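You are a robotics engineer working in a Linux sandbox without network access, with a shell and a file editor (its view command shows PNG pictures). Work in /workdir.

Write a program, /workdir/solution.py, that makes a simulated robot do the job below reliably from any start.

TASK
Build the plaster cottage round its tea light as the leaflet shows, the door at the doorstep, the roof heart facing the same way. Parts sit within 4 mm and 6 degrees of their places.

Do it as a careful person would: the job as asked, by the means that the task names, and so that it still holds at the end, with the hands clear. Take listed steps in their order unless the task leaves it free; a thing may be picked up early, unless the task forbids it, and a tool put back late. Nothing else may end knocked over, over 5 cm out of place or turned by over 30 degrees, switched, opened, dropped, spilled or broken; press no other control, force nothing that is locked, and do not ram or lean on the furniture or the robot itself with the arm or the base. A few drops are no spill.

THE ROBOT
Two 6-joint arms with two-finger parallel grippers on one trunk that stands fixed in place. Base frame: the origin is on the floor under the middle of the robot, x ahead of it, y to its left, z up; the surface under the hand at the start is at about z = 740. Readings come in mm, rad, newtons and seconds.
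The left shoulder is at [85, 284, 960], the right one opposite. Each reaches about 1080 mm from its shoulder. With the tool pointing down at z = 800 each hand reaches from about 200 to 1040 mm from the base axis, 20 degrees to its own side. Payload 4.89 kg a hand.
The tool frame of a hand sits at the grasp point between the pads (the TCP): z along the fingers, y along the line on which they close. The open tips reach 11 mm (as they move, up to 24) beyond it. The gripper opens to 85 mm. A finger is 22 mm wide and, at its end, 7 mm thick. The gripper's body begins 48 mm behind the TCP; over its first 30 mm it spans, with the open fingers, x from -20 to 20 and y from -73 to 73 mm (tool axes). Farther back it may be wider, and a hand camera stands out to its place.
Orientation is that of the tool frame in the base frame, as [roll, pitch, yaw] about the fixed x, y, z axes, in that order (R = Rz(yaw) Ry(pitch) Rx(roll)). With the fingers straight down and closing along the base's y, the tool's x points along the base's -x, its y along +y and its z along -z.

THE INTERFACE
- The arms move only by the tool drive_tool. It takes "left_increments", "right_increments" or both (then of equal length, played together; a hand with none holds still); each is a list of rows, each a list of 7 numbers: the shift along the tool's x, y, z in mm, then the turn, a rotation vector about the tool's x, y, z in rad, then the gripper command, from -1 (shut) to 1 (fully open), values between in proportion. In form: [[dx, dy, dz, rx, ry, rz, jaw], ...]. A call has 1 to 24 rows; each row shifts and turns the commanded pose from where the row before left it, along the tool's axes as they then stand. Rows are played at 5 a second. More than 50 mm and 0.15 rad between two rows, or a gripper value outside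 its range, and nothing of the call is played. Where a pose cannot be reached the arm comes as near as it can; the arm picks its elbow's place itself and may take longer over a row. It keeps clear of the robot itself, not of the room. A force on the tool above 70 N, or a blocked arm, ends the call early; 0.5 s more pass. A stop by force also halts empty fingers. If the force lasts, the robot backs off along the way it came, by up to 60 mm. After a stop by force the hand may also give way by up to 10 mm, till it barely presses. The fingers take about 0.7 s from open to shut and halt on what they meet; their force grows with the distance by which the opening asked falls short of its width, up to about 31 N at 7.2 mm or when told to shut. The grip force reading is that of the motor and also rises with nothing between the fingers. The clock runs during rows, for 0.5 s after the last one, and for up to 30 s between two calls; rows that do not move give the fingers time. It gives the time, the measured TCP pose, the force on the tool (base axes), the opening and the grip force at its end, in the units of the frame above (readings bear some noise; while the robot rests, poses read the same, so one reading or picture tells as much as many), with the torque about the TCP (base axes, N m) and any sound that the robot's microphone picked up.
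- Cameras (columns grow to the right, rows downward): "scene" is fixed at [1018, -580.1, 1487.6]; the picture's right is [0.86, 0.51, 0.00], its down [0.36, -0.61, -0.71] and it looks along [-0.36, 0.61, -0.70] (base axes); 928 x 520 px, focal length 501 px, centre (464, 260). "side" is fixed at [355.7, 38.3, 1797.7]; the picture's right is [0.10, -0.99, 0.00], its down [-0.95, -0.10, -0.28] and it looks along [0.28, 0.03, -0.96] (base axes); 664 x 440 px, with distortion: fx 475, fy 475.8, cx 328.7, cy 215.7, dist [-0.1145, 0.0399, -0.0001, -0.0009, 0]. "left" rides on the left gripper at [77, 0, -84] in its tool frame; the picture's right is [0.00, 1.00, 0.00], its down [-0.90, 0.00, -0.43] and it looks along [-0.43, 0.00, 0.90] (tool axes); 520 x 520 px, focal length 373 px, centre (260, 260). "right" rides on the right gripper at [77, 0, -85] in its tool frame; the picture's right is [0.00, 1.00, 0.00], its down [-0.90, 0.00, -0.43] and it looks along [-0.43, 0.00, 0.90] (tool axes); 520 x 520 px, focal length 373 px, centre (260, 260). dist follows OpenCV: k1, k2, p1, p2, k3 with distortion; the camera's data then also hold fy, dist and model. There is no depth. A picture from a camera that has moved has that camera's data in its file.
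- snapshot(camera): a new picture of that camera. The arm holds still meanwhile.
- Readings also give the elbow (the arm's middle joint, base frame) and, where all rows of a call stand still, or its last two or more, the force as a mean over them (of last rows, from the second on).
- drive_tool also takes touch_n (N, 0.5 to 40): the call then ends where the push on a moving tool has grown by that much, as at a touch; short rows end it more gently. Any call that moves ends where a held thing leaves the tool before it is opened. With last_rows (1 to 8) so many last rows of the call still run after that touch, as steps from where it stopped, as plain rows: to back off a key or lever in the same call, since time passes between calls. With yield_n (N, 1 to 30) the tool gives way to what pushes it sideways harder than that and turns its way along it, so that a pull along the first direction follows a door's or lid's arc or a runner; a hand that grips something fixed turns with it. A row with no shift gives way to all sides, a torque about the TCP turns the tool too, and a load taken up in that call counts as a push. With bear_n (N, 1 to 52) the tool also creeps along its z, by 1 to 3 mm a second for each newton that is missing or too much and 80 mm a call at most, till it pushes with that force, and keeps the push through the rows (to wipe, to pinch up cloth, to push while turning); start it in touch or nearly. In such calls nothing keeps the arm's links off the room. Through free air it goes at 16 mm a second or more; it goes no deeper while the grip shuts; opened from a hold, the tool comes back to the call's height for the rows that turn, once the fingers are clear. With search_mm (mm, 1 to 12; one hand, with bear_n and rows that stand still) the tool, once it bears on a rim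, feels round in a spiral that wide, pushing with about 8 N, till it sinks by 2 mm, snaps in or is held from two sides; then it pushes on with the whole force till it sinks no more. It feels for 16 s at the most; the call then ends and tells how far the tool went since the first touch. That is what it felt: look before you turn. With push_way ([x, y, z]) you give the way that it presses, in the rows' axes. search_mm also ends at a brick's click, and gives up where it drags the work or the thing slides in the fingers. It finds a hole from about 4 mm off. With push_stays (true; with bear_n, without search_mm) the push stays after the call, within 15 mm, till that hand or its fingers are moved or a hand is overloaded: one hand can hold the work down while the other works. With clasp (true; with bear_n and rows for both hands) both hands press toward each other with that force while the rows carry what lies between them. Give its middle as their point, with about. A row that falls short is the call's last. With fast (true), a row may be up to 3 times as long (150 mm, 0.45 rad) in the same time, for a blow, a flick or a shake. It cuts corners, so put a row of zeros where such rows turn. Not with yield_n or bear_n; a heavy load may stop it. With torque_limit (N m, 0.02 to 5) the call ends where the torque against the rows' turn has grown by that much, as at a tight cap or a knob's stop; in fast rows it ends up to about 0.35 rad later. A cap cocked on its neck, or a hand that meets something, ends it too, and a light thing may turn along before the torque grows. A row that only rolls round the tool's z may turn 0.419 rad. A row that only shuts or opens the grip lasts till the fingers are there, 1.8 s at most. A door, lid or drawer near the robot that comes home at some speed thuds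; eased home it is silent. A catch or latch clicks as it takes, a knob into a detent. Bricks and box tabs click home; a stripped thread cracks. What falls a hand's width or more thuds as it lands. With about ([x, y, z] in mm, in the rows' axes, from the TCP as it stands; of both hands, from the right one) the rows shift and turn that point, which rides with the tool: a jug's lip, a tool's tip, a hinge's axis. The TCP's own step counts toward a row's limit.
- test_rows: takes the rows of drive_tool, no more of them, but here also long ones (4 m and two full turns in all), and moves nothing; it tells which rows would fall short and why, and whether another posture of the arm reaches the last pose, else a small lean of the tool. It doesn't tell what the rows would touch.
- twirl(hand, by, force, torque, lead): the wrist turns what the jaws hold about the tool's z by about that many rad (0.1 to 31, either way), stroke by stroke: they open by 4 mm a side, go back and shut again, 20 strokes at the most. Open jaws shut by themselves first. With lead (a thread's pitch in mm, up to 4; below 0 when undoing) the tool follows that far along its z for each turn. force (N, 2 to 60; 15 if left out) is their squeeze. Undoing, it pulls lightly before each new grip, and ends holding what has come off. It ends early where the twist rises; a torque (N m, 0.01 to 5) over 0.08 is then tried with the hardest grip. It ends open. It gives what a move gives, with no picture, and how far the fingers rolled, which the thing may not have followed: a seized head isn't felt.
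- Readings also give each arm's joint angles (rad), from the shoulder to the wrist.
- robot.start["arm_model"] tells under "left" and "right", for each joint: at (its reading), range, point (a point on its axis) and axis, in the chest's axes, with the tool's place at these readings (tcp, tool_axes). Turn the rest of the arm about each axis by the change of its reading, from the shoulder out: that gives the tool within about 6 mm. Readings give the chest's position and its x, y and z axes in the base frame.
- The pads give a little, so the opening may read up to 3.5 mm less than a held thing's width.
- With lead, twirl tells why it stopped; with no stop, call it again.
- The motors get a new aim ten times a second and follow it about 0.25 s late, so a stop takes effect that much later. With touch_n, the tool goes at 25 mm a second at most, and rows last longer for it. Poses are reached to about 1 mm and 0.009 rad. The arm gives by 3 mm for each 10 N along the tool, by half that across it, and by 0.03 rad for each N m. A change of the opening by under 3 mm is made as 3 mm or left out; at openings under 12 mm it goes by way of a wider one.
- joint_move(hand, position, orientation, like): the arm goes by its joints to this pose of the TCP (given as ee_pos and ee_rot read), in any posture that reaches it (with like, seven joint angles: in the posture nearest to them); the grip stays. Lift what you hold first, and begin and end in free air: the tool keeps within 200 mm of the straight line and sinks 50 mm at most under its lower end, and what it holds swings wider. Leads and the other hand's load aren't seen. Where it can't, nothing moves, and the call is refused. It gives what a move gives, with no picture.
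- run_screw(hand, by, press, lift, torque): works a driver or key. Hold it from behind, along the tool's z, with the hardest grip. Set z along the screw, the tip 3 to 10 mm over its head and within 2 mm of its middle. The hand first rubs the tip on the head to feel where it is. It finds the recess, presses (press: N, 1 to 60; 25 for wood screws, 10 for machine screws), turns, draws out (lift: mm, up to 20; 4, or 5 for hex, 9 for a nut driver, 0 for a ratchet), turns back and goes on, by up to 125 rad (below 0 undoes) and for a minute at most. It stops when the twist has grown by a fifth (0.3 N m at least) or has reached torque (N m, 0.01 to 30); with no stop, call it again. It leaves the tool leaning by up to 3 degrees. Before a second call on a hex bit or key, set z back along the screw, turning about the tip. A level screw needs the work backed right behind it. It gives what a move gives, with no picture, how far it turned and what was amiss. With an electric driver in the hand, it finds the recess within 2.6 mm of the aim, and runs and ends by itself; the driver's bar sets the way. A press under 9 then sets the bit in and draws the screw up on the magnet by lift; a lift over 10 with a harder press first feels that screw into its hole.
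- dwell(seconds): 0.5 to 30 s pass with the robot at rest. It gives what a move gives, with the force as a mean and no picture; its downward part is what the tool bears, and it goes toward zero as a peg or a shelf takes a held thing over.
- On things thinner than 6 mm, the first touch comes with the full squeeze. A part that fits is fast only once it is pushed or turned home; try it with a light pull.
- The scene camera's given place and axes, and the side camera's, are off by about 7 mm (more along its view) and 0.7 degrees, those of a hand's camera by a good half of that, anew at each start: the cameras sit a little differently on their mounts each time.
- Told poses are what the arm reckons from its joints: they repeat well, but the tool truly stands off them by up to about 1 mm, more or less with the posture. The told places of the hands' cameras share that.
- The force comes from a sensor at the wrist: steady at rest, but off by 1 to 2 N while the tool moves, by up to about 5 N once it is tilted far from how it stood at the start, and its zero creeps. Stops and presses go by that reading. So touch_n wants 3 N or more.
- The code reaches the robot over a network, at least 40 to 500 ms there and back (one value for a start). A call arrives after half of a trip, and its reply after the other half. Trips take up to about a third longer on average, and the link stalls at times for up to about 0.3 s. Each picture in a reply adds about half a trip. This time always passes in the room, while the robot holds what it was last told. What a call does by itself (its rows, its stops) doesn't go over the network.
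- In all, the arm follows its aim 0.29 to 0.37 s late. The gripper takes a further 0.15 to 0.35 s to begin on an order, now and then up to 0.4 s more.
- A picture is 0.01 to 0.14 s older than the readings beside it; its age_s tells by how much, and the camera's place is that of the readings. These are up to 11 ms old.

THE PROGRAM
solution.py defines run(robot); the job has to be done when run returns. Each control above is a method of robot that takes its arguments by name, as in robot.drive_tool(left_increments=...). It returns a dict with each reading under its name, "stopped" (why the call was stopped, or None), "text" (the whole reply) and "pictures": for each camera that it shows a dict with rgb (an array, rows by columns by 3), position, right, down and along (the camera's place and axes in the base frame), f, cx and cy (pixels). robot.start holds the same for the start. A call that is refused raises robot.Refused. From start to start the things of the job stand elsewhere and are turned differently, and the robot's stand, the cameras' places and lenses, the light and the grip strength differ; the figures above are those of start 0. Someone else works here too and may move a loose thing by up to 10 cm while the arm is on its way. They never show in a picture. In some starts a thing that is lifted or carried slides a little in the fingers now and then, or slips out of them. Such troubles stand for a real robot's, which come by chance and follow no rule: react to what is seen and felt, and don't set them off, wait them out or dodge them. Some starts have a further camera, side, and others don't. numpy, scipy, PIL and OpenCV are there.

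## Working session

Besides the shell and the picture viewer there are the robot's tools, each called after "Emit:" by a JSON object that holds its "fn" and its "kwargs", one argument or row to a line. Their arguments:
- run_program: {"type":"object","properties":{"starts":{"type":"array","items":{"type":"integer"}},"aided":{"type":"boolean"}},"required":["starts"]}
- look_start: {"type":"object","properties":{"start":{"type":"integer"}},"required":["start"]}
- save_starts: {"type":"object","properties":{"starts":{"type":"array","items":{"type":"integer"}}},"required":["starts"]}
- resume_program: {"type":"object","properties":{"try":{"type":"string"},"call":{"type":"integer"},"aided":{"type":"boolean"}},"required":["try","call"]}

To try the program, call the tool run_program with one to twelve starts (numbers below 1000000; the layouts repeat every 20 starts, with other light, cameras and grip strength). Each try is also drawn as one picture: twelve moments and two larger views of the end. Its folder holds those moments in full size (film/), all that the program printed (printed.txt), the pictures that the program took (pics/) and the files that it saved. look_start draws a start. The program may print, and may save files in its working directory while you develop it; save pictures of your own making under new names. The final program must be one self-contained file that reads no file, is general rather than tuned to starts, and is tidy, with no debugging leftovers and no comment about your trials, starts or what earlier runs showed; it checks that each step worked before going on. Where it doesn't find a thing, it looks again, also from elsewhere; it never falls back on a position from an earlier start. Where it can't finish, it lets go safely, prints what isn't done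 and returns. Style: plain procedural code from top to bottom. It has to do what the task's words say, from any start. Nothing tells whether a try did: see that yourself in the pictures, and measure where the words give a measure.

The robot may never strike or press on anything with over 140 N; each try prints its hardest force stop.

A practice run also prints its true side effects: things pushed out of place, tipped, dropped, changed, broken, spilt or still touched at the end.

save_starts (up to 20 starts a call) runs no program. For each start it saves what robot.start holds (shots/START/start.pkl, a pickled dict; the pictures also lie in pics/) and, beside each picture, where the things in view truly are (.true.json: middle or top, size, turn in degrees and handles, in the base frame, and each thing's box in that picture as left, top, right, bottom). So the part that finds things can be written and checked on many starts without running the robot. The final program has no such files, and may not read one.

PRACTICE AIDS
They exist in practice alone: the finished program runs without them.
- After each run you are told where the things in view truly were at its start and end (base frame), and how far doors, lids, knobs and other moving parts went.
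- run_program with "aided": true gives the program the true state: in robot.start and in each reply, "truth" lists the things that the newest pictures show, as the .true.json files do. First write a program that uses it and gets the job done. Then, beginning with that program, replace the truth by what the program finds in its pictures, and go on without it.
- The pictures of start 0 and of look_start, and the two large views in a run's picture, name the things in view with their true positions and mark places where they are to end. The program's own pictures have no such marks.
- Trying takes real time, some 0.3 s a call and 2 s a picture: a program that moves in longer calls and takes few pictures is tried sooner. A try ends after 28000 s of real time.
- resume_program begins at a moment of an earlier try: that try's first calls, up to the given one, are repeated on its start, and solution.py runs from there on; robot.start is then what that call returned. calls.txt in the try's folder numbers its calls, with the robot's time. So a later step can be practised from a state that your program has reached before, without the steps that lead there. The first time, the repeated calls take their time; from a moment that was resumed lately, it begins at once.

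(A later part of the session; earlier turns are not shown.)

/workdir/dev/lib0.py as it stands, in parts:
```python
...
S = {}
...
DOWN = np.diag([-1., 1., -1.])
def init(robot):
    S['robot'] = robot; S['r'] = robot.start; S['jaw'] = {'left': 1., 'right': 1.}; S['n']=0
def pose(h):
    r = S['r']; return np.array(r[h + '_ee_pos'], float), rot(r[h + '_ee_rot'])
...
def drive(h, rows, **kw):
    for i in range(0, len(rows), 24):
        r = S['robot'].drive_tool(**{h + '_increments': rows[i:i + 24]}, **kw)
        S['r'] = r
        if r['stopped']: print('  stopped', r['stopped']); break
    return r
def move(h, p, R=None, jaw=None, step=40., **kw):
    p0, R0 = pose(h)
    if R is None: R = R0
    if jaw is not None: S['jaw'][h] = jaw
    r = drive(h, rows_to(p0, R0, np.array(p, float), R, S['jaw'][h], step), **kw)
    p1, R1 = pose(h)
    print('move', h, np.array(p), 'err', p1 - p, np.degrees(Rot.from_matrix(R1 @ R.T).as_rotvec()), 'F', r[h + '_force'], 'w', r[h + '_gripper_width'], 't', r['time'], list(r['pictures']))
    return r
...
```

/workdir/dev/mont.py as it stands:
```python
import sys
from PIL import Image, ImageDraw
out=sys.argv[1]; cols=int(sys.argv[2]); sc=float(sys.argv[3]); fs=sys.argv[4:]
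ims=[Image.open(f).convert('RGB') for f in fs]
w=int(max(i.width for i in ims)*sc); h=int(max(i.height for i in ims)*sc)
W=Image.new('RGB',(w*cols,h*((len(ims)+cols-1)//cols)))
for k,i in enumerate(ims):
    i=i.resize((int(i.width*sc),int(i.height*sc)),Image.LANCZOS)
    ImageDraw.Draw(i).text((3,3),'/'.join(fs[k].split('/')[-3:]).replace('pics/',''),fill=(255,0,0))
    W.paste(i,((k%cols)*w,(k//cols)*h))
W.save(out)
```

View /workdir/dev/m.png

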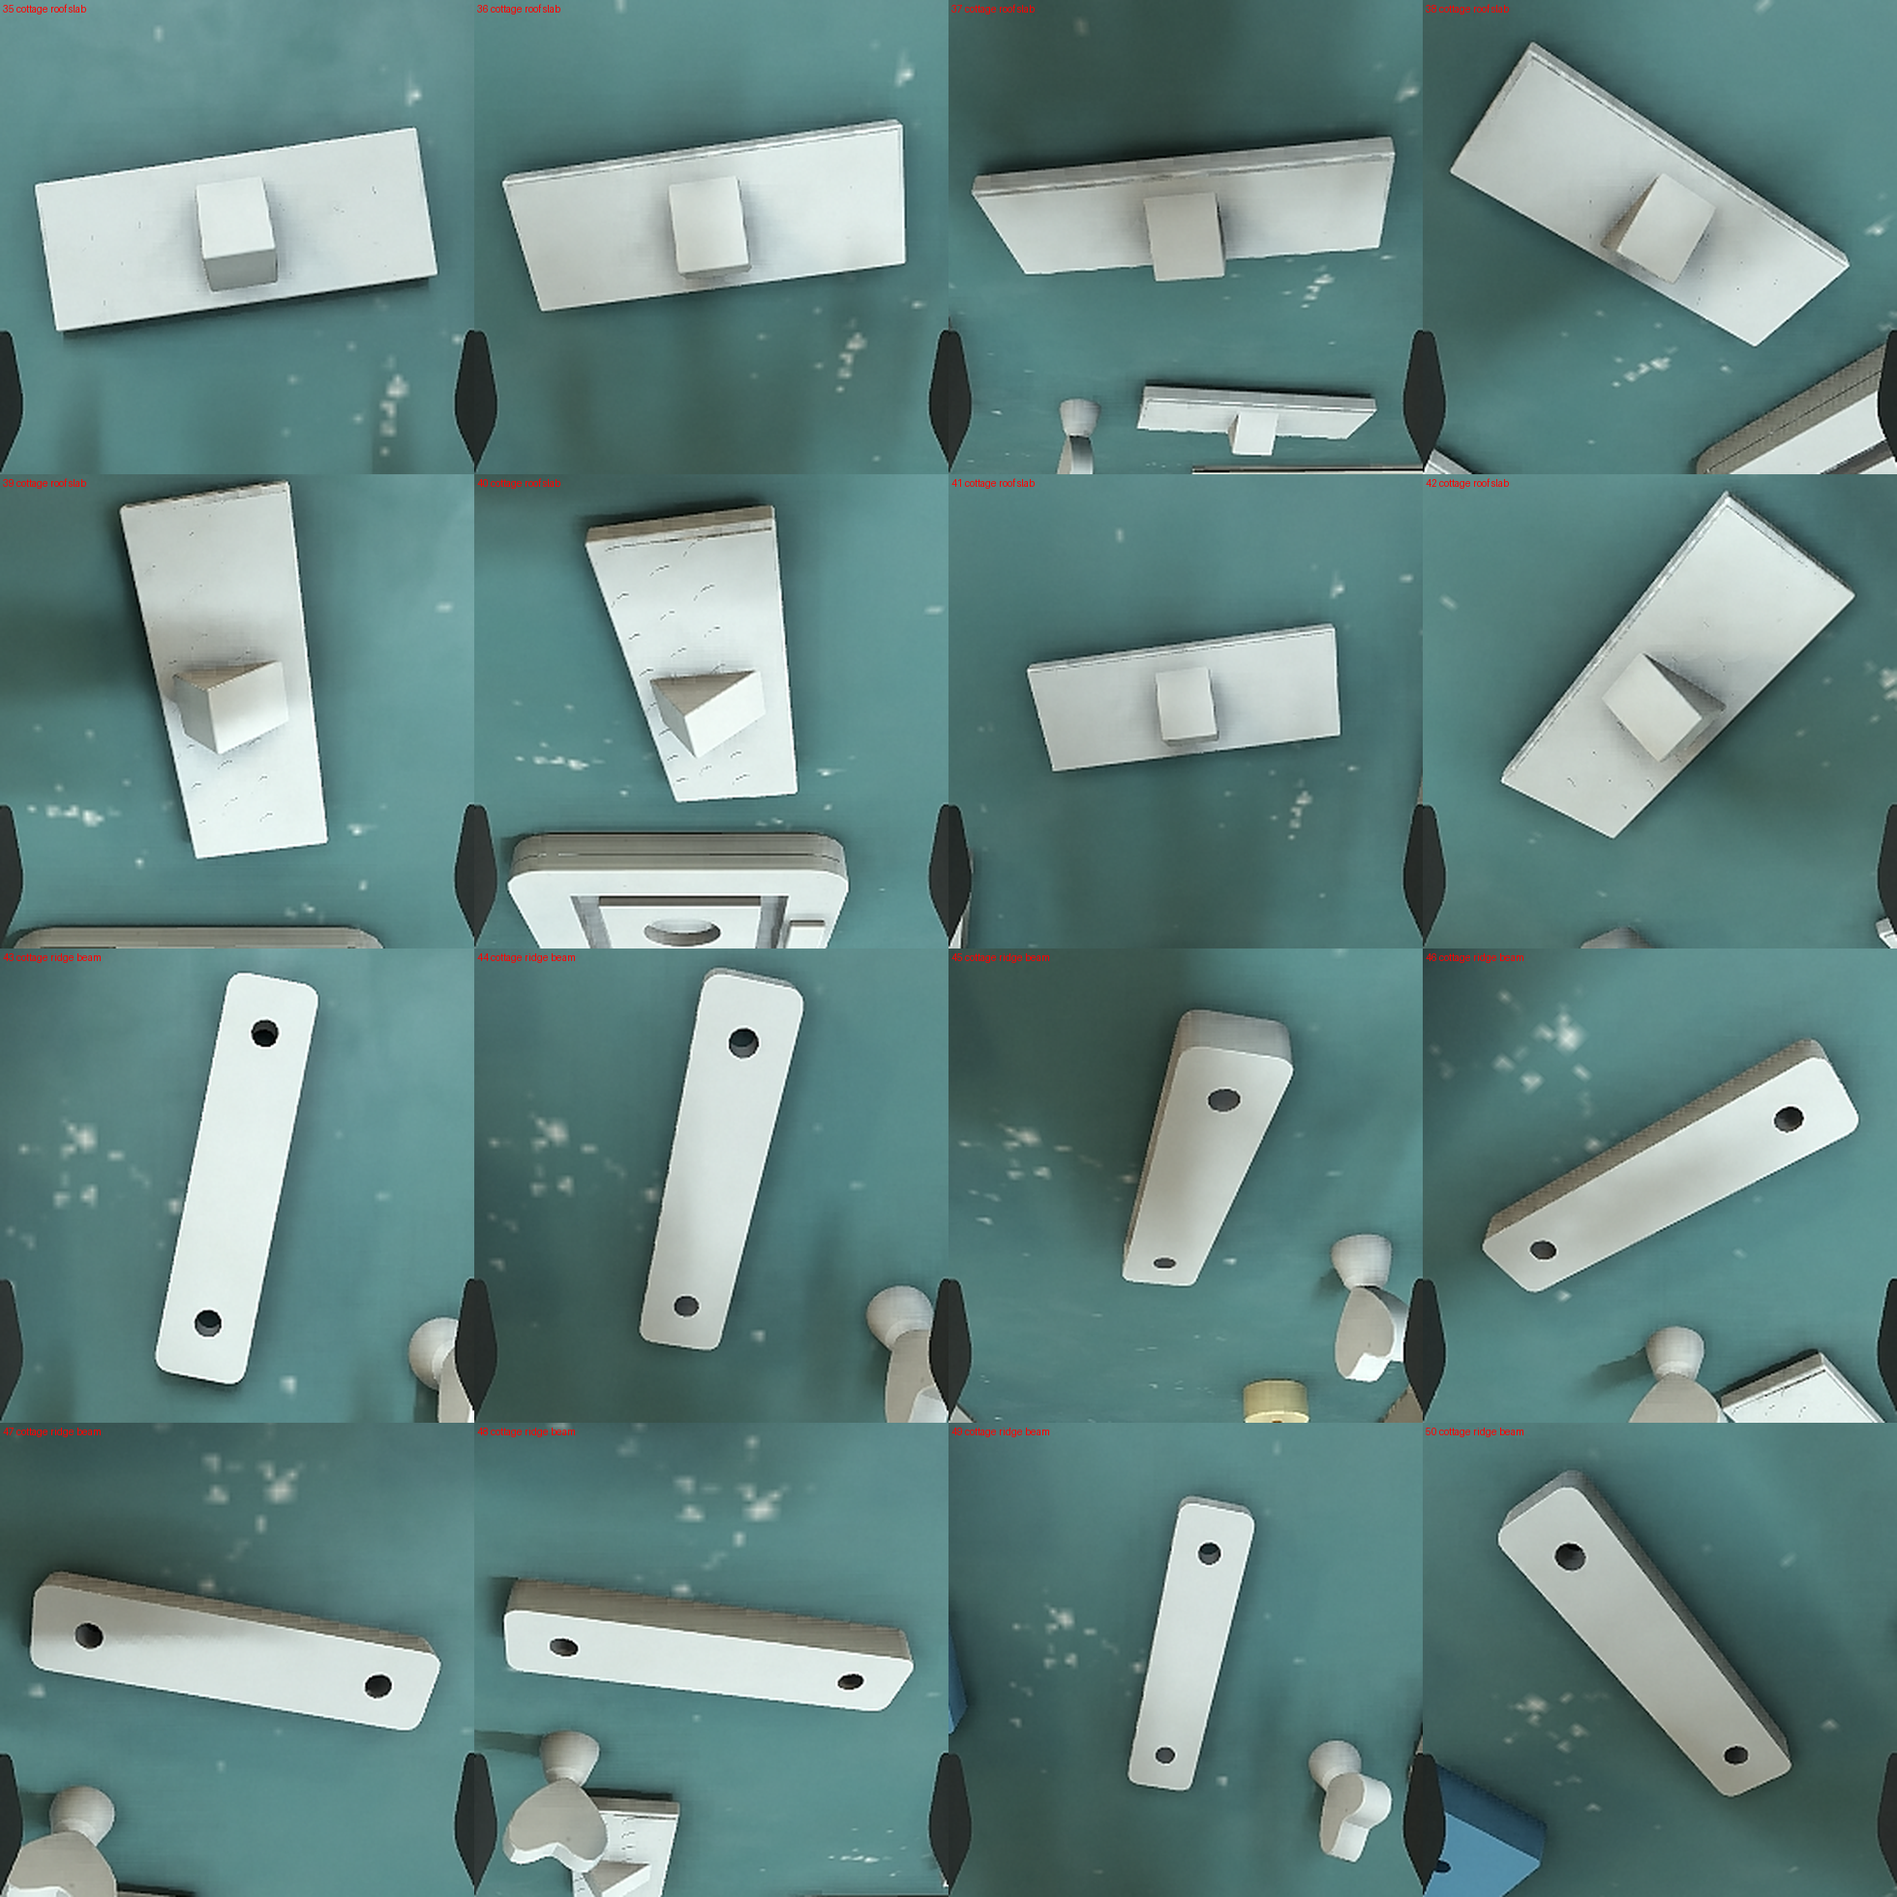

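View /workdir/dev/m2.png

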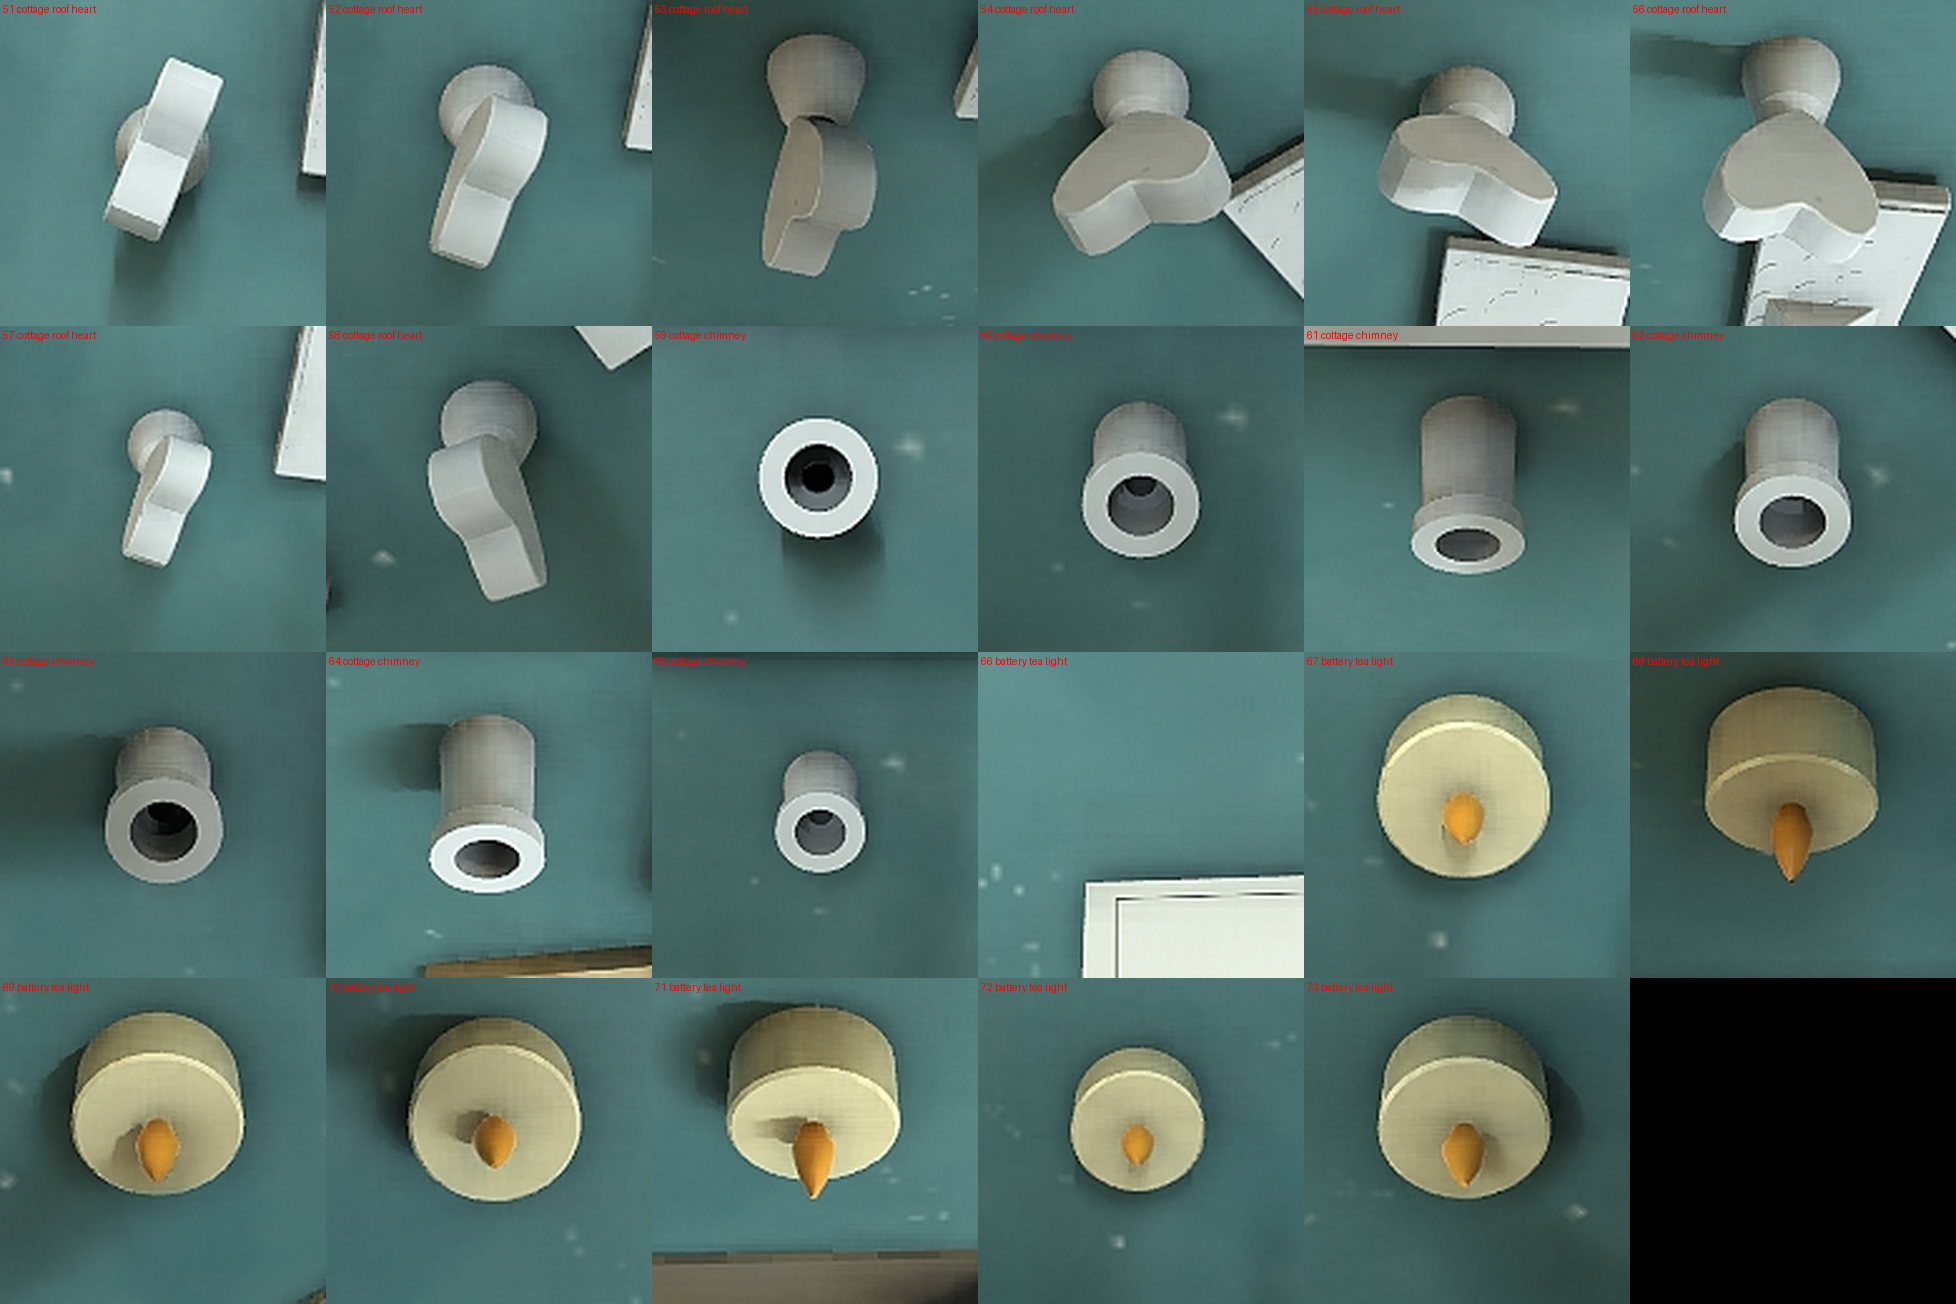

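```bash
cd /workdir; cat > dev/cams.py <<'E'
import pickle,numpy as np
from scipy.spatial.transform import Rotation as Rot
np.set_printoptions(precision=3,suppress=True,linewidth=200)
for s in range(20):
    d=pickle.load(open(f'shots/{s}/start.pkl','rb'))
    o=[]
    for h in('left','right'):
        p=d['pictures'][h]; R=Rot.from_euler('xyz',d[h+'_ee_rot']).as_matrix()
        o+=[R.T@(p['position']-d[h+'_ee_pos']),R.T@p['along'],p['f'],p['rgb'].shape,p.get('dist')]
    p=d['pictures']['scene']
    print(s,*o,p['position'],p['f'],p['rgb'].shape,p.get('dist'), d['arm_model']['left']['point'][0])
E
python3 dev/cams.py; python3 dev/mont.py dev/m.png 5 0.75 $(for i in $(seq 0 19); do echo shots/$i/pics/000_right.png; done); python3 dev/mont.py dev/m2.png 4 0.73 $(for i in $(seq 0 19); do echo shots/$i/pics/000_side.png; done)
cat > dev/e3.py <<'E'
def run(robot):
    init(robot)
    h = 'left'
    move(h, [600, 100, 950], DOWN)
    def show(tag, r):
        p, R = pose(h)
        print(tag, p, np.degrees(Rot.from_matrix(R @ DOWN.T).as_rotvec()), r[h + '_force'], r[h + '_gripper_width'], r['time'])
    for i in range(4): show('zero', drive(h, [[0, 0, 0, 0, 0, 0, 1]]))
    for i in range(6): show('x-0.3', drive(h, [[0.3, 0, 0, 0, 0, 0, 1]]))
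    for i in range(6): show('y+1', drive(h, [[0, 1, 0, 0, 0, 0, 1]]))
    for i in range(8): show('z-3', drive(h, [[0, 0, 3, 0, 0, 0, 1]]))
    for i in range(8): show('z+-20', drive(h, [[0, 0, 5 * (-1) ** i, 0, 0, 0, 1]] * 4))
    for i in range(8): show('z+-20 touch', drive(h, [[0, 0, 2 * (-1) ** i, 0, 0, 0, 1]] * 10, touch_n=3))
    for i in range(6): show('x+-100', drive(h, [[25 * (-1) ** i, 0, 0, 0, 0, 0, 1]] * 4))
    for k in range(3):
        move(h, [600, 100, 1000], DOWN)
        for i in range(5): move(h, [600, 100, 950], DOWN)
    for i in range(4):
        S['r'] = r = robot.dwell(seconds=0.5); show('dwell', r)
    for j in (0, -0.1, -0.15, -0.2, -0.6, -0.7, -0.75, -0.8, -0.5):
        show('jaw %s' % j, drive(h, [[0, 0, 0, 0, 0, 0, j]]))
    print(robot.test_rows(left_increments=[[-100, 0, 0, 0, 0, 0, 1]] * 5))
    print(robot.test_rows(left_increments=[[-10, 0, 0, 0, 0, 0, 1]] * 5))
    print(robot.test_rows(left_increments=[[0, 0, 0, 0, 0, 0.5, 1]] * 10))
    print(robot.joint_move(hand='left', position=[600, 200, 950], orientation=[3.14, 0, 1.0]))
E
cat dev/lib0.py dev/e3.py > solution.py
```

```text
0 [ 77.4    -0.818 -85.   ] [-0.432  0.     0.902] 373.2 (520, 520, 3) None [ 78.1    -0.466 -84.4  ] [-0.431  0.002  0.902] 373.2 (520, 520, 3) None [1018.  -580.1 1487.6] 501.0 (520, 928, 3) None [60.0, 420.0, 0.0]
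1 [ 76.07   -0.495 -84.948] [-0.432 -0.001  0.902] 373.2 (520, 520, 3) None [ 76.001  -1.105 -84.299] [-0.431 -0.001  0.902] 373.2 (520, 520, 3) None [ 356.6 -568.3 1339.7] 632.5 (520, 928, 3) None [60.0, 420.0, 0.0]
2 [ 75.9    0.59 -84.9 ] [-0.43  -0.     0.903] 373.2 (520, 520, 3) None [ 75.5     0.395 -84.4  ] [-0.43  -0.     0.903] 373.2 (520, 520, 3) None [ 893.9 -637.3 1506.8] 492.2 (520, 928, 3) None [60.0, 420.0, 0.0]
3 [ 76.799   0.911 -84.8  ] [-0.431 -0.001  0.902] 373.2 (520, 520, 3) None [ 76.401   0.92  -84.4  ] [-0.431 -0.001  0.903] 373.2 (520, 520, 3) None [ 893.6 -608.9 1440.2] 514.5 (520, 928, 3) None [60.0, 420.0, 0.0]
4 [ 76.031  -0.413 -84.852] [-0.43  -0.     0.903] 373.2 (520, 520, 3) None [ 76.2    -0.719 -84.8  ] [-0.431  0.     0.903] 373.2 (520, 520, 3) None [ 883.6 -485.6 1672.4] 453.2 (520, 928, 3) None [60.0, 420.0, 0.0]
5 [ 77.5     0.611 -85.2  ] [-0.43  -0.001  0.903] 373.2 (520, 520, 3) None [ 77.4     0.903 -84.8  ] [-0.431 -0.001  0.903] 373.2 (520, 520, 3) None [-205.8 -987.6 1669.1] 714.3 (520, 928, 3) None [60.0, 420.0, 0.0]
6 [ 75.9    -0.281 -84.9  ] [-0.431  0.001  0.902] 373.2 (520, 520, 3) None [ 76.03   -0.581 -84.753] [-0.43   0.001  0.903] 373.2 (520, 520, 3) None [1043.2 -424.  1575.7] 469.0 (520, 928, 3) None [60.0, 420.0, 0.0]
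7 [ 77.7     0.396 -85.   ] [-0.43  -0.001  0.903] 373.2 (520, 520, 3) None [ 77.429   1.089 -84.555] [-0.43  -0.     0.903] 373.2 (520, 520, 3) None [ 706.9 -484.5 1592.8] 528.7 (520, 928, 3) None [60.0, 420.0, 0.0]
8 [ 76.431   1.119 -84.754] [-0.43   0.001  0.903] 373.2 (520, 520, 3) None [ 75.501   0.37  -84.5  ] [-0.43   0.001  0.902] 373.2 (520, 520, 3) None [ 718.2 -623.5 1520.7] 531.5 (520, 928, 3) None [60.0, 420.0, 0.0]
9 [ 76.7     0.834 -85.2  ] [-0.431  0.001  0.902] 373.2 (520, 520, 3) None [ 75.833   0.813 -84.251] [-0.43   0.002  0.903] 373.2 (520, 520, 3) None [ 813.6 -483.  1670.7] 467.6 (520, 928, 3) None [60.0, 420.0, 0.0]
10 [ 75.83   -0.005 -85.052] [-0.43   0.002  0.903] 373.2 (520, 520, 3) None [ 75.9    -1.196 -84.6  ] [-0.43   0.003  0.903] 373.2 (520, 520, 3) None [ 837.8 -468.9 1611.7] 470.7 (520, 928, 3) None [60.0, 420.0, 0.0]
11 [ 77.201   1.004 -85.201] [-0.43   0.001  0.903] 373.2 (520, 520, 3) None [ 76.801   1.219 -84.501] [-0.43   0.001  0.903] 373.2 (520, 520, 3) None [ 858.8 -527.6 1438.5] 520.7 (520, 928, 3) None [60.0, 420.0, 0.0]
12 [ 76.1    -0.019 -84.7  ] [-0.432 -0.001  0.902] 373.2 (520, 520, 3) None [ 75.769  -0.679 -84.448] [-0.432 -0.002  0.902] 373.2 (520, 520, 3) None [ 977.5 -650.  1422.9] 534.0 (520, 928, 3) None [60.0, 420.0, 0.0]
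13 [ 76.431  -0.203 -84.853] [-0.43  -0.     0.903] 373.2 (520, 520, 3) None [ 76.9    -0.781 -84.6  ] [-0.43   0.     0.903] 373.2 (520, 520, 3) None [ 543.2 -564.6 1461.3] 508.1 (520, 928, 3) None [60.0, 420.0, 0.0]
14 [ 77.6    -0.259 -84.9  ] [-0.43  -0.     0.903] 373.2 (520, 520, 3) None [ 78.1    -0.496 -84.6  ] [-0.43  -0.001  0.903] 373.2 (520, 520, 3) None [  33.3 -515.3 1373. ] 657.9 (520, 928, 3) None [60.0, 420.0, 0.0]
15 [ 77.3    -0.466 -84.7  ] [-0.431  0.     0.902] 373.2 (520, 520, 3) None [ 77.931  -0.597 -84.256] [-0.431 -0.001  0.902] 373.2 (520, 520, 3) None [ 221.5 -657.7 1376.5] 714.3 (520, 928, 3) None [60.0, 420.0, 0.0]
16 [ 77.469  -0.696 -84.746] [-0.43   0.001  0.903] 373.2 (520, 520, 3) None [ 77.569  -0.596 -84.545] [-0.43   0.001  0.903] 373.2 (520, 520, 3) None [ 140.1 -570.2 1392.6] 714.3 (520, 928, 3) None [60.0, 420.0, 0.0]
17 [ 77.33   -0.289 -84.955] [-0.43  -0.002  0.903] 373.2 (520, 520, 3) None [ 77.6    -0.204 -84.3  ] [-0.43  -0.001  0.903] 373.2 (520, 520, 3) None [ 954.7  483.5 1681.2] 517.6 (520, 928, 3) None [60.0, 420.0, 0.0]
18 [ 75.831  -0.604 -84.851] [-0.43   0.002  0.903] 373.2 (520, 520, 3) None [ 76.299  -1.297 -84.501] [-0.43   0.002  0.903] 373.2 (520, 520, 3) None [ 155.4 -572.4 1376.9] 672.2 (520, 928, 3) None [60.0, 420.0, 0.0]
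19 [ 77.4    -0.903 -84.9  ] [-0.43  -0.     0.903] 373.2 (520, 520, 3) None [ 78.131  -0.533 -84.857] [-0.429 -0.     0.903] 373.2 (520, 520, 3) None [ 690.1 -567.3 1514.7] 546.1 (520, 928, 3) None [60.0, 420.0, 0.0]
```

Emit:
{"fn": "run_program", "kwargs": {
  "starts": [7]
}}

```text
start 7: the program ran to its end; ended at 126 s after 82 calls; force stops 0; side effects: none; picture: runs/004_start7/film.png
truly, at the start (base frame, mm): cottage base middle [542.0, 93.0, 752.0], turned -90.0 degrees; battery tea light middle [896.0, -160.0, 759.0], turned -161.0 degrees; cottage heart wall middle [636.0, 389.0, 810.0], turned -80.0 degrees; cottage door wall middle [658.0, 259.0, 810.0], turned -80.0 degrees; cottage side wall middle [567.0, 377.0, 780.0], turned -80.0 degrees; cottage side wall middle [589.0, 247.0, 780.0], turned -80.0 degrees; cottage roof slab middle [526.0, -85.0, 754.0], turned 8.0 degrees; cottage roof slab middle [711.0, -49.0, 754.0], turned -8.0 degrees; cottage ridge beam middle [664.0, -213.0, 746.0], turned -101.0 degrees; cottage chimney middle [668.0, 101.0, 756.0], turned 178.0 degrees; cottage roof heart middle [721.0, -146.0, 764.0], turned -22.0 degrees; wall rack middle [612.0, 318.0, 749.0], turned -80.0 degrees; cottage leaflet middle [927.0, 132.0, 873.0], turned -88.0 degrees; pink mould half middle [569.0, -367.0, 750.0], turned -87.0 degrees; blue mould half middle [669.0, -367.0, 749.0], turned -87.0 degrees
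truly, at the end (base frame, mm): cottage base middle [542.0, 93.0, 752.0], turned -90.0 degrees; battery tea light middle [896.0, -160.0, 759.0], turned -161.0 degrees; cottage heart wall middle [636.0, 389.0, 810.0], turned -80.0 degrees; cottage door wall middle [658.0, 259.0, 810.0], turned -80.0 degrees; cottage side wall middle [567.0, 377.0, 780.0], turned -80.0 degrees; cottage side wall middle [589.0, 247.0, 780.0], turned -80.0 degrees; cottage roof slab middle [526.0, -85.0, 754.0], turned 8.0 degrees; cottage roof slab middle [711.0, -49.0, 754.0], turned -8.0 degrees; cottage ridge beam middle [664.0, -213.0, 746.0], turned -101.0 degrees; cottage chimney middle [668.0, 101.0, 756.0], turned 178.0 degrees; cottage roof heart middle [721.0, -146.0, 764.0], turned -22.0 degrees; wall rack middle [612.0, 318.0, 749.0], turned -80.0 degrees; cottage leaflet middle [927.0, 132.0, 873.0], turned -88.0 degrees; pink mould half middle [569.0, -367.0, 750.0], turned -87.0 degrees; blue mould half middle [669.0, -367.0, 749.0], turned -87.0 degrees
[-0.21 -0.11  0.09] [0.5, 0.1, -0.1] 8.0 119.3
jaw -0.5 [600.5 100.  950.2] [-0.21 -0.11  0.09] [0.4, 0.6, -0.3] 21.2 120.8
{'stopped': None, 'text': 'left hand would fall short: row 3, 4, 5 (row 3: joint 3 at its end (1 is at the shoulder); short by 5.0 mm and 0.0 rad; no clear posture reaches the last pose from here)', 'left hand would fall short': 'row 3, 4, 5 (row 3: joint 3 at its end (1 is at the shoulder); short by 5.0 mm and 0.0 rad; no clear posture reaches the last pose from here)', 'pictures': {}}
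{'stopped': None, 'text': 'every row is in reach', 'every row is in reach': '', 'pictures': {}}
{'stopped': None, 'text': 'left hand would fall short: row 7, 8, 9, 10 (row 7: joint 6 at its end (1 is at the shoulder); short by 1.0 mm and 0.122 rad; another posture of the arm reaches the last pose)', 'left hand would fall short': 'row 7, 8, 9, 10 (row 7: joint 6 at its end (1 is at the shoulder); short by 1.0 mm and 0.122 rad; another posture of the arm reaches the last pose)', 'pictures': {}}
{'stopped': None, 'text': 'time: 125.5\nleft_ee_pos: [600.0, 199.9, 949.9]\nleft_ee_rot: [3.14, 0.004, 0.998]\nleft_force: [0.6, -0.4, -0.1]\nleft_torque: [0.06, 0.08, 0.0]\nleft_gripper_width: 21.2\nleft_finger_force: 0.1\nleft_joint angles: [0.154, 0.279, 0.0, 1.758, 2.039, 1.567, -1.99]\nleft_elbow: [175.0, 395.0, 1368.0]\nright_ee_pos: [551.0, -105.1, 1058.7]\nright_ee_rot: [3.142, 0.002, -3.14]\nright_force: [0.3, 0.3, -0.4]\nright_torque: [-0.06, 0.04, 0.01]\nright_gripper_width: 85.2\nright_finger_force: 0.1\nright_joint angles: [0.339, 0.197, 0.0, 1.569, 1.768, 1.571, 0.337]\nright_elbow: [136.0, -385.9, 1377.2]\nchest position: [-0.1, 0.0, 959.8]\nchest axes: [[1.0, 0.0, 0.0], [0.0, 1.0, 0.0], [0.0, 0.0, 1.0]]', 'time': 125.5, 'left_ee_pos': [600.0, 199.9, 949.9], 'left_ee_rot': [3.14, 0.004, 0.998], 'left_force': [0.6, -0.4, -0.1], 'left_torque': [0.06, 0.08, 0.0], 'left_gripper_width': 21.2, 'left_finger_force': 0.1, 'left_joint angles': [0.154, 0.279, 0.0, 1.758, 2.039, 1.567, -1.99], 'left_elbow': [175.0, 395.0, 1368.0], 'right_ee_pos': [551.0, -105.1, 1058.7], 'right_ee_rot': [3.142, 0.002, -3.14], 'right_force': [0.3, 0.3, -0.4], 'right_torque': [-0.06, 0.04, 0.01], 'right_gripper_width': 85.2, 'right_finger_force': 0.1, 'right_joint angles': [0.339, 0.197, 0.0, 1.569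, 1.768, 1.571, 0.337], 'right_elbow': [136.0, -385.9, 1377.2], 'chest position': [-0.1, 0.0, 959.8], 'chest axes': [[1.0, 0.0, 0.0], [0.0, 1.0, 0.0], [0.0, 0.0, 1.0]], 'pictures': {}}
```

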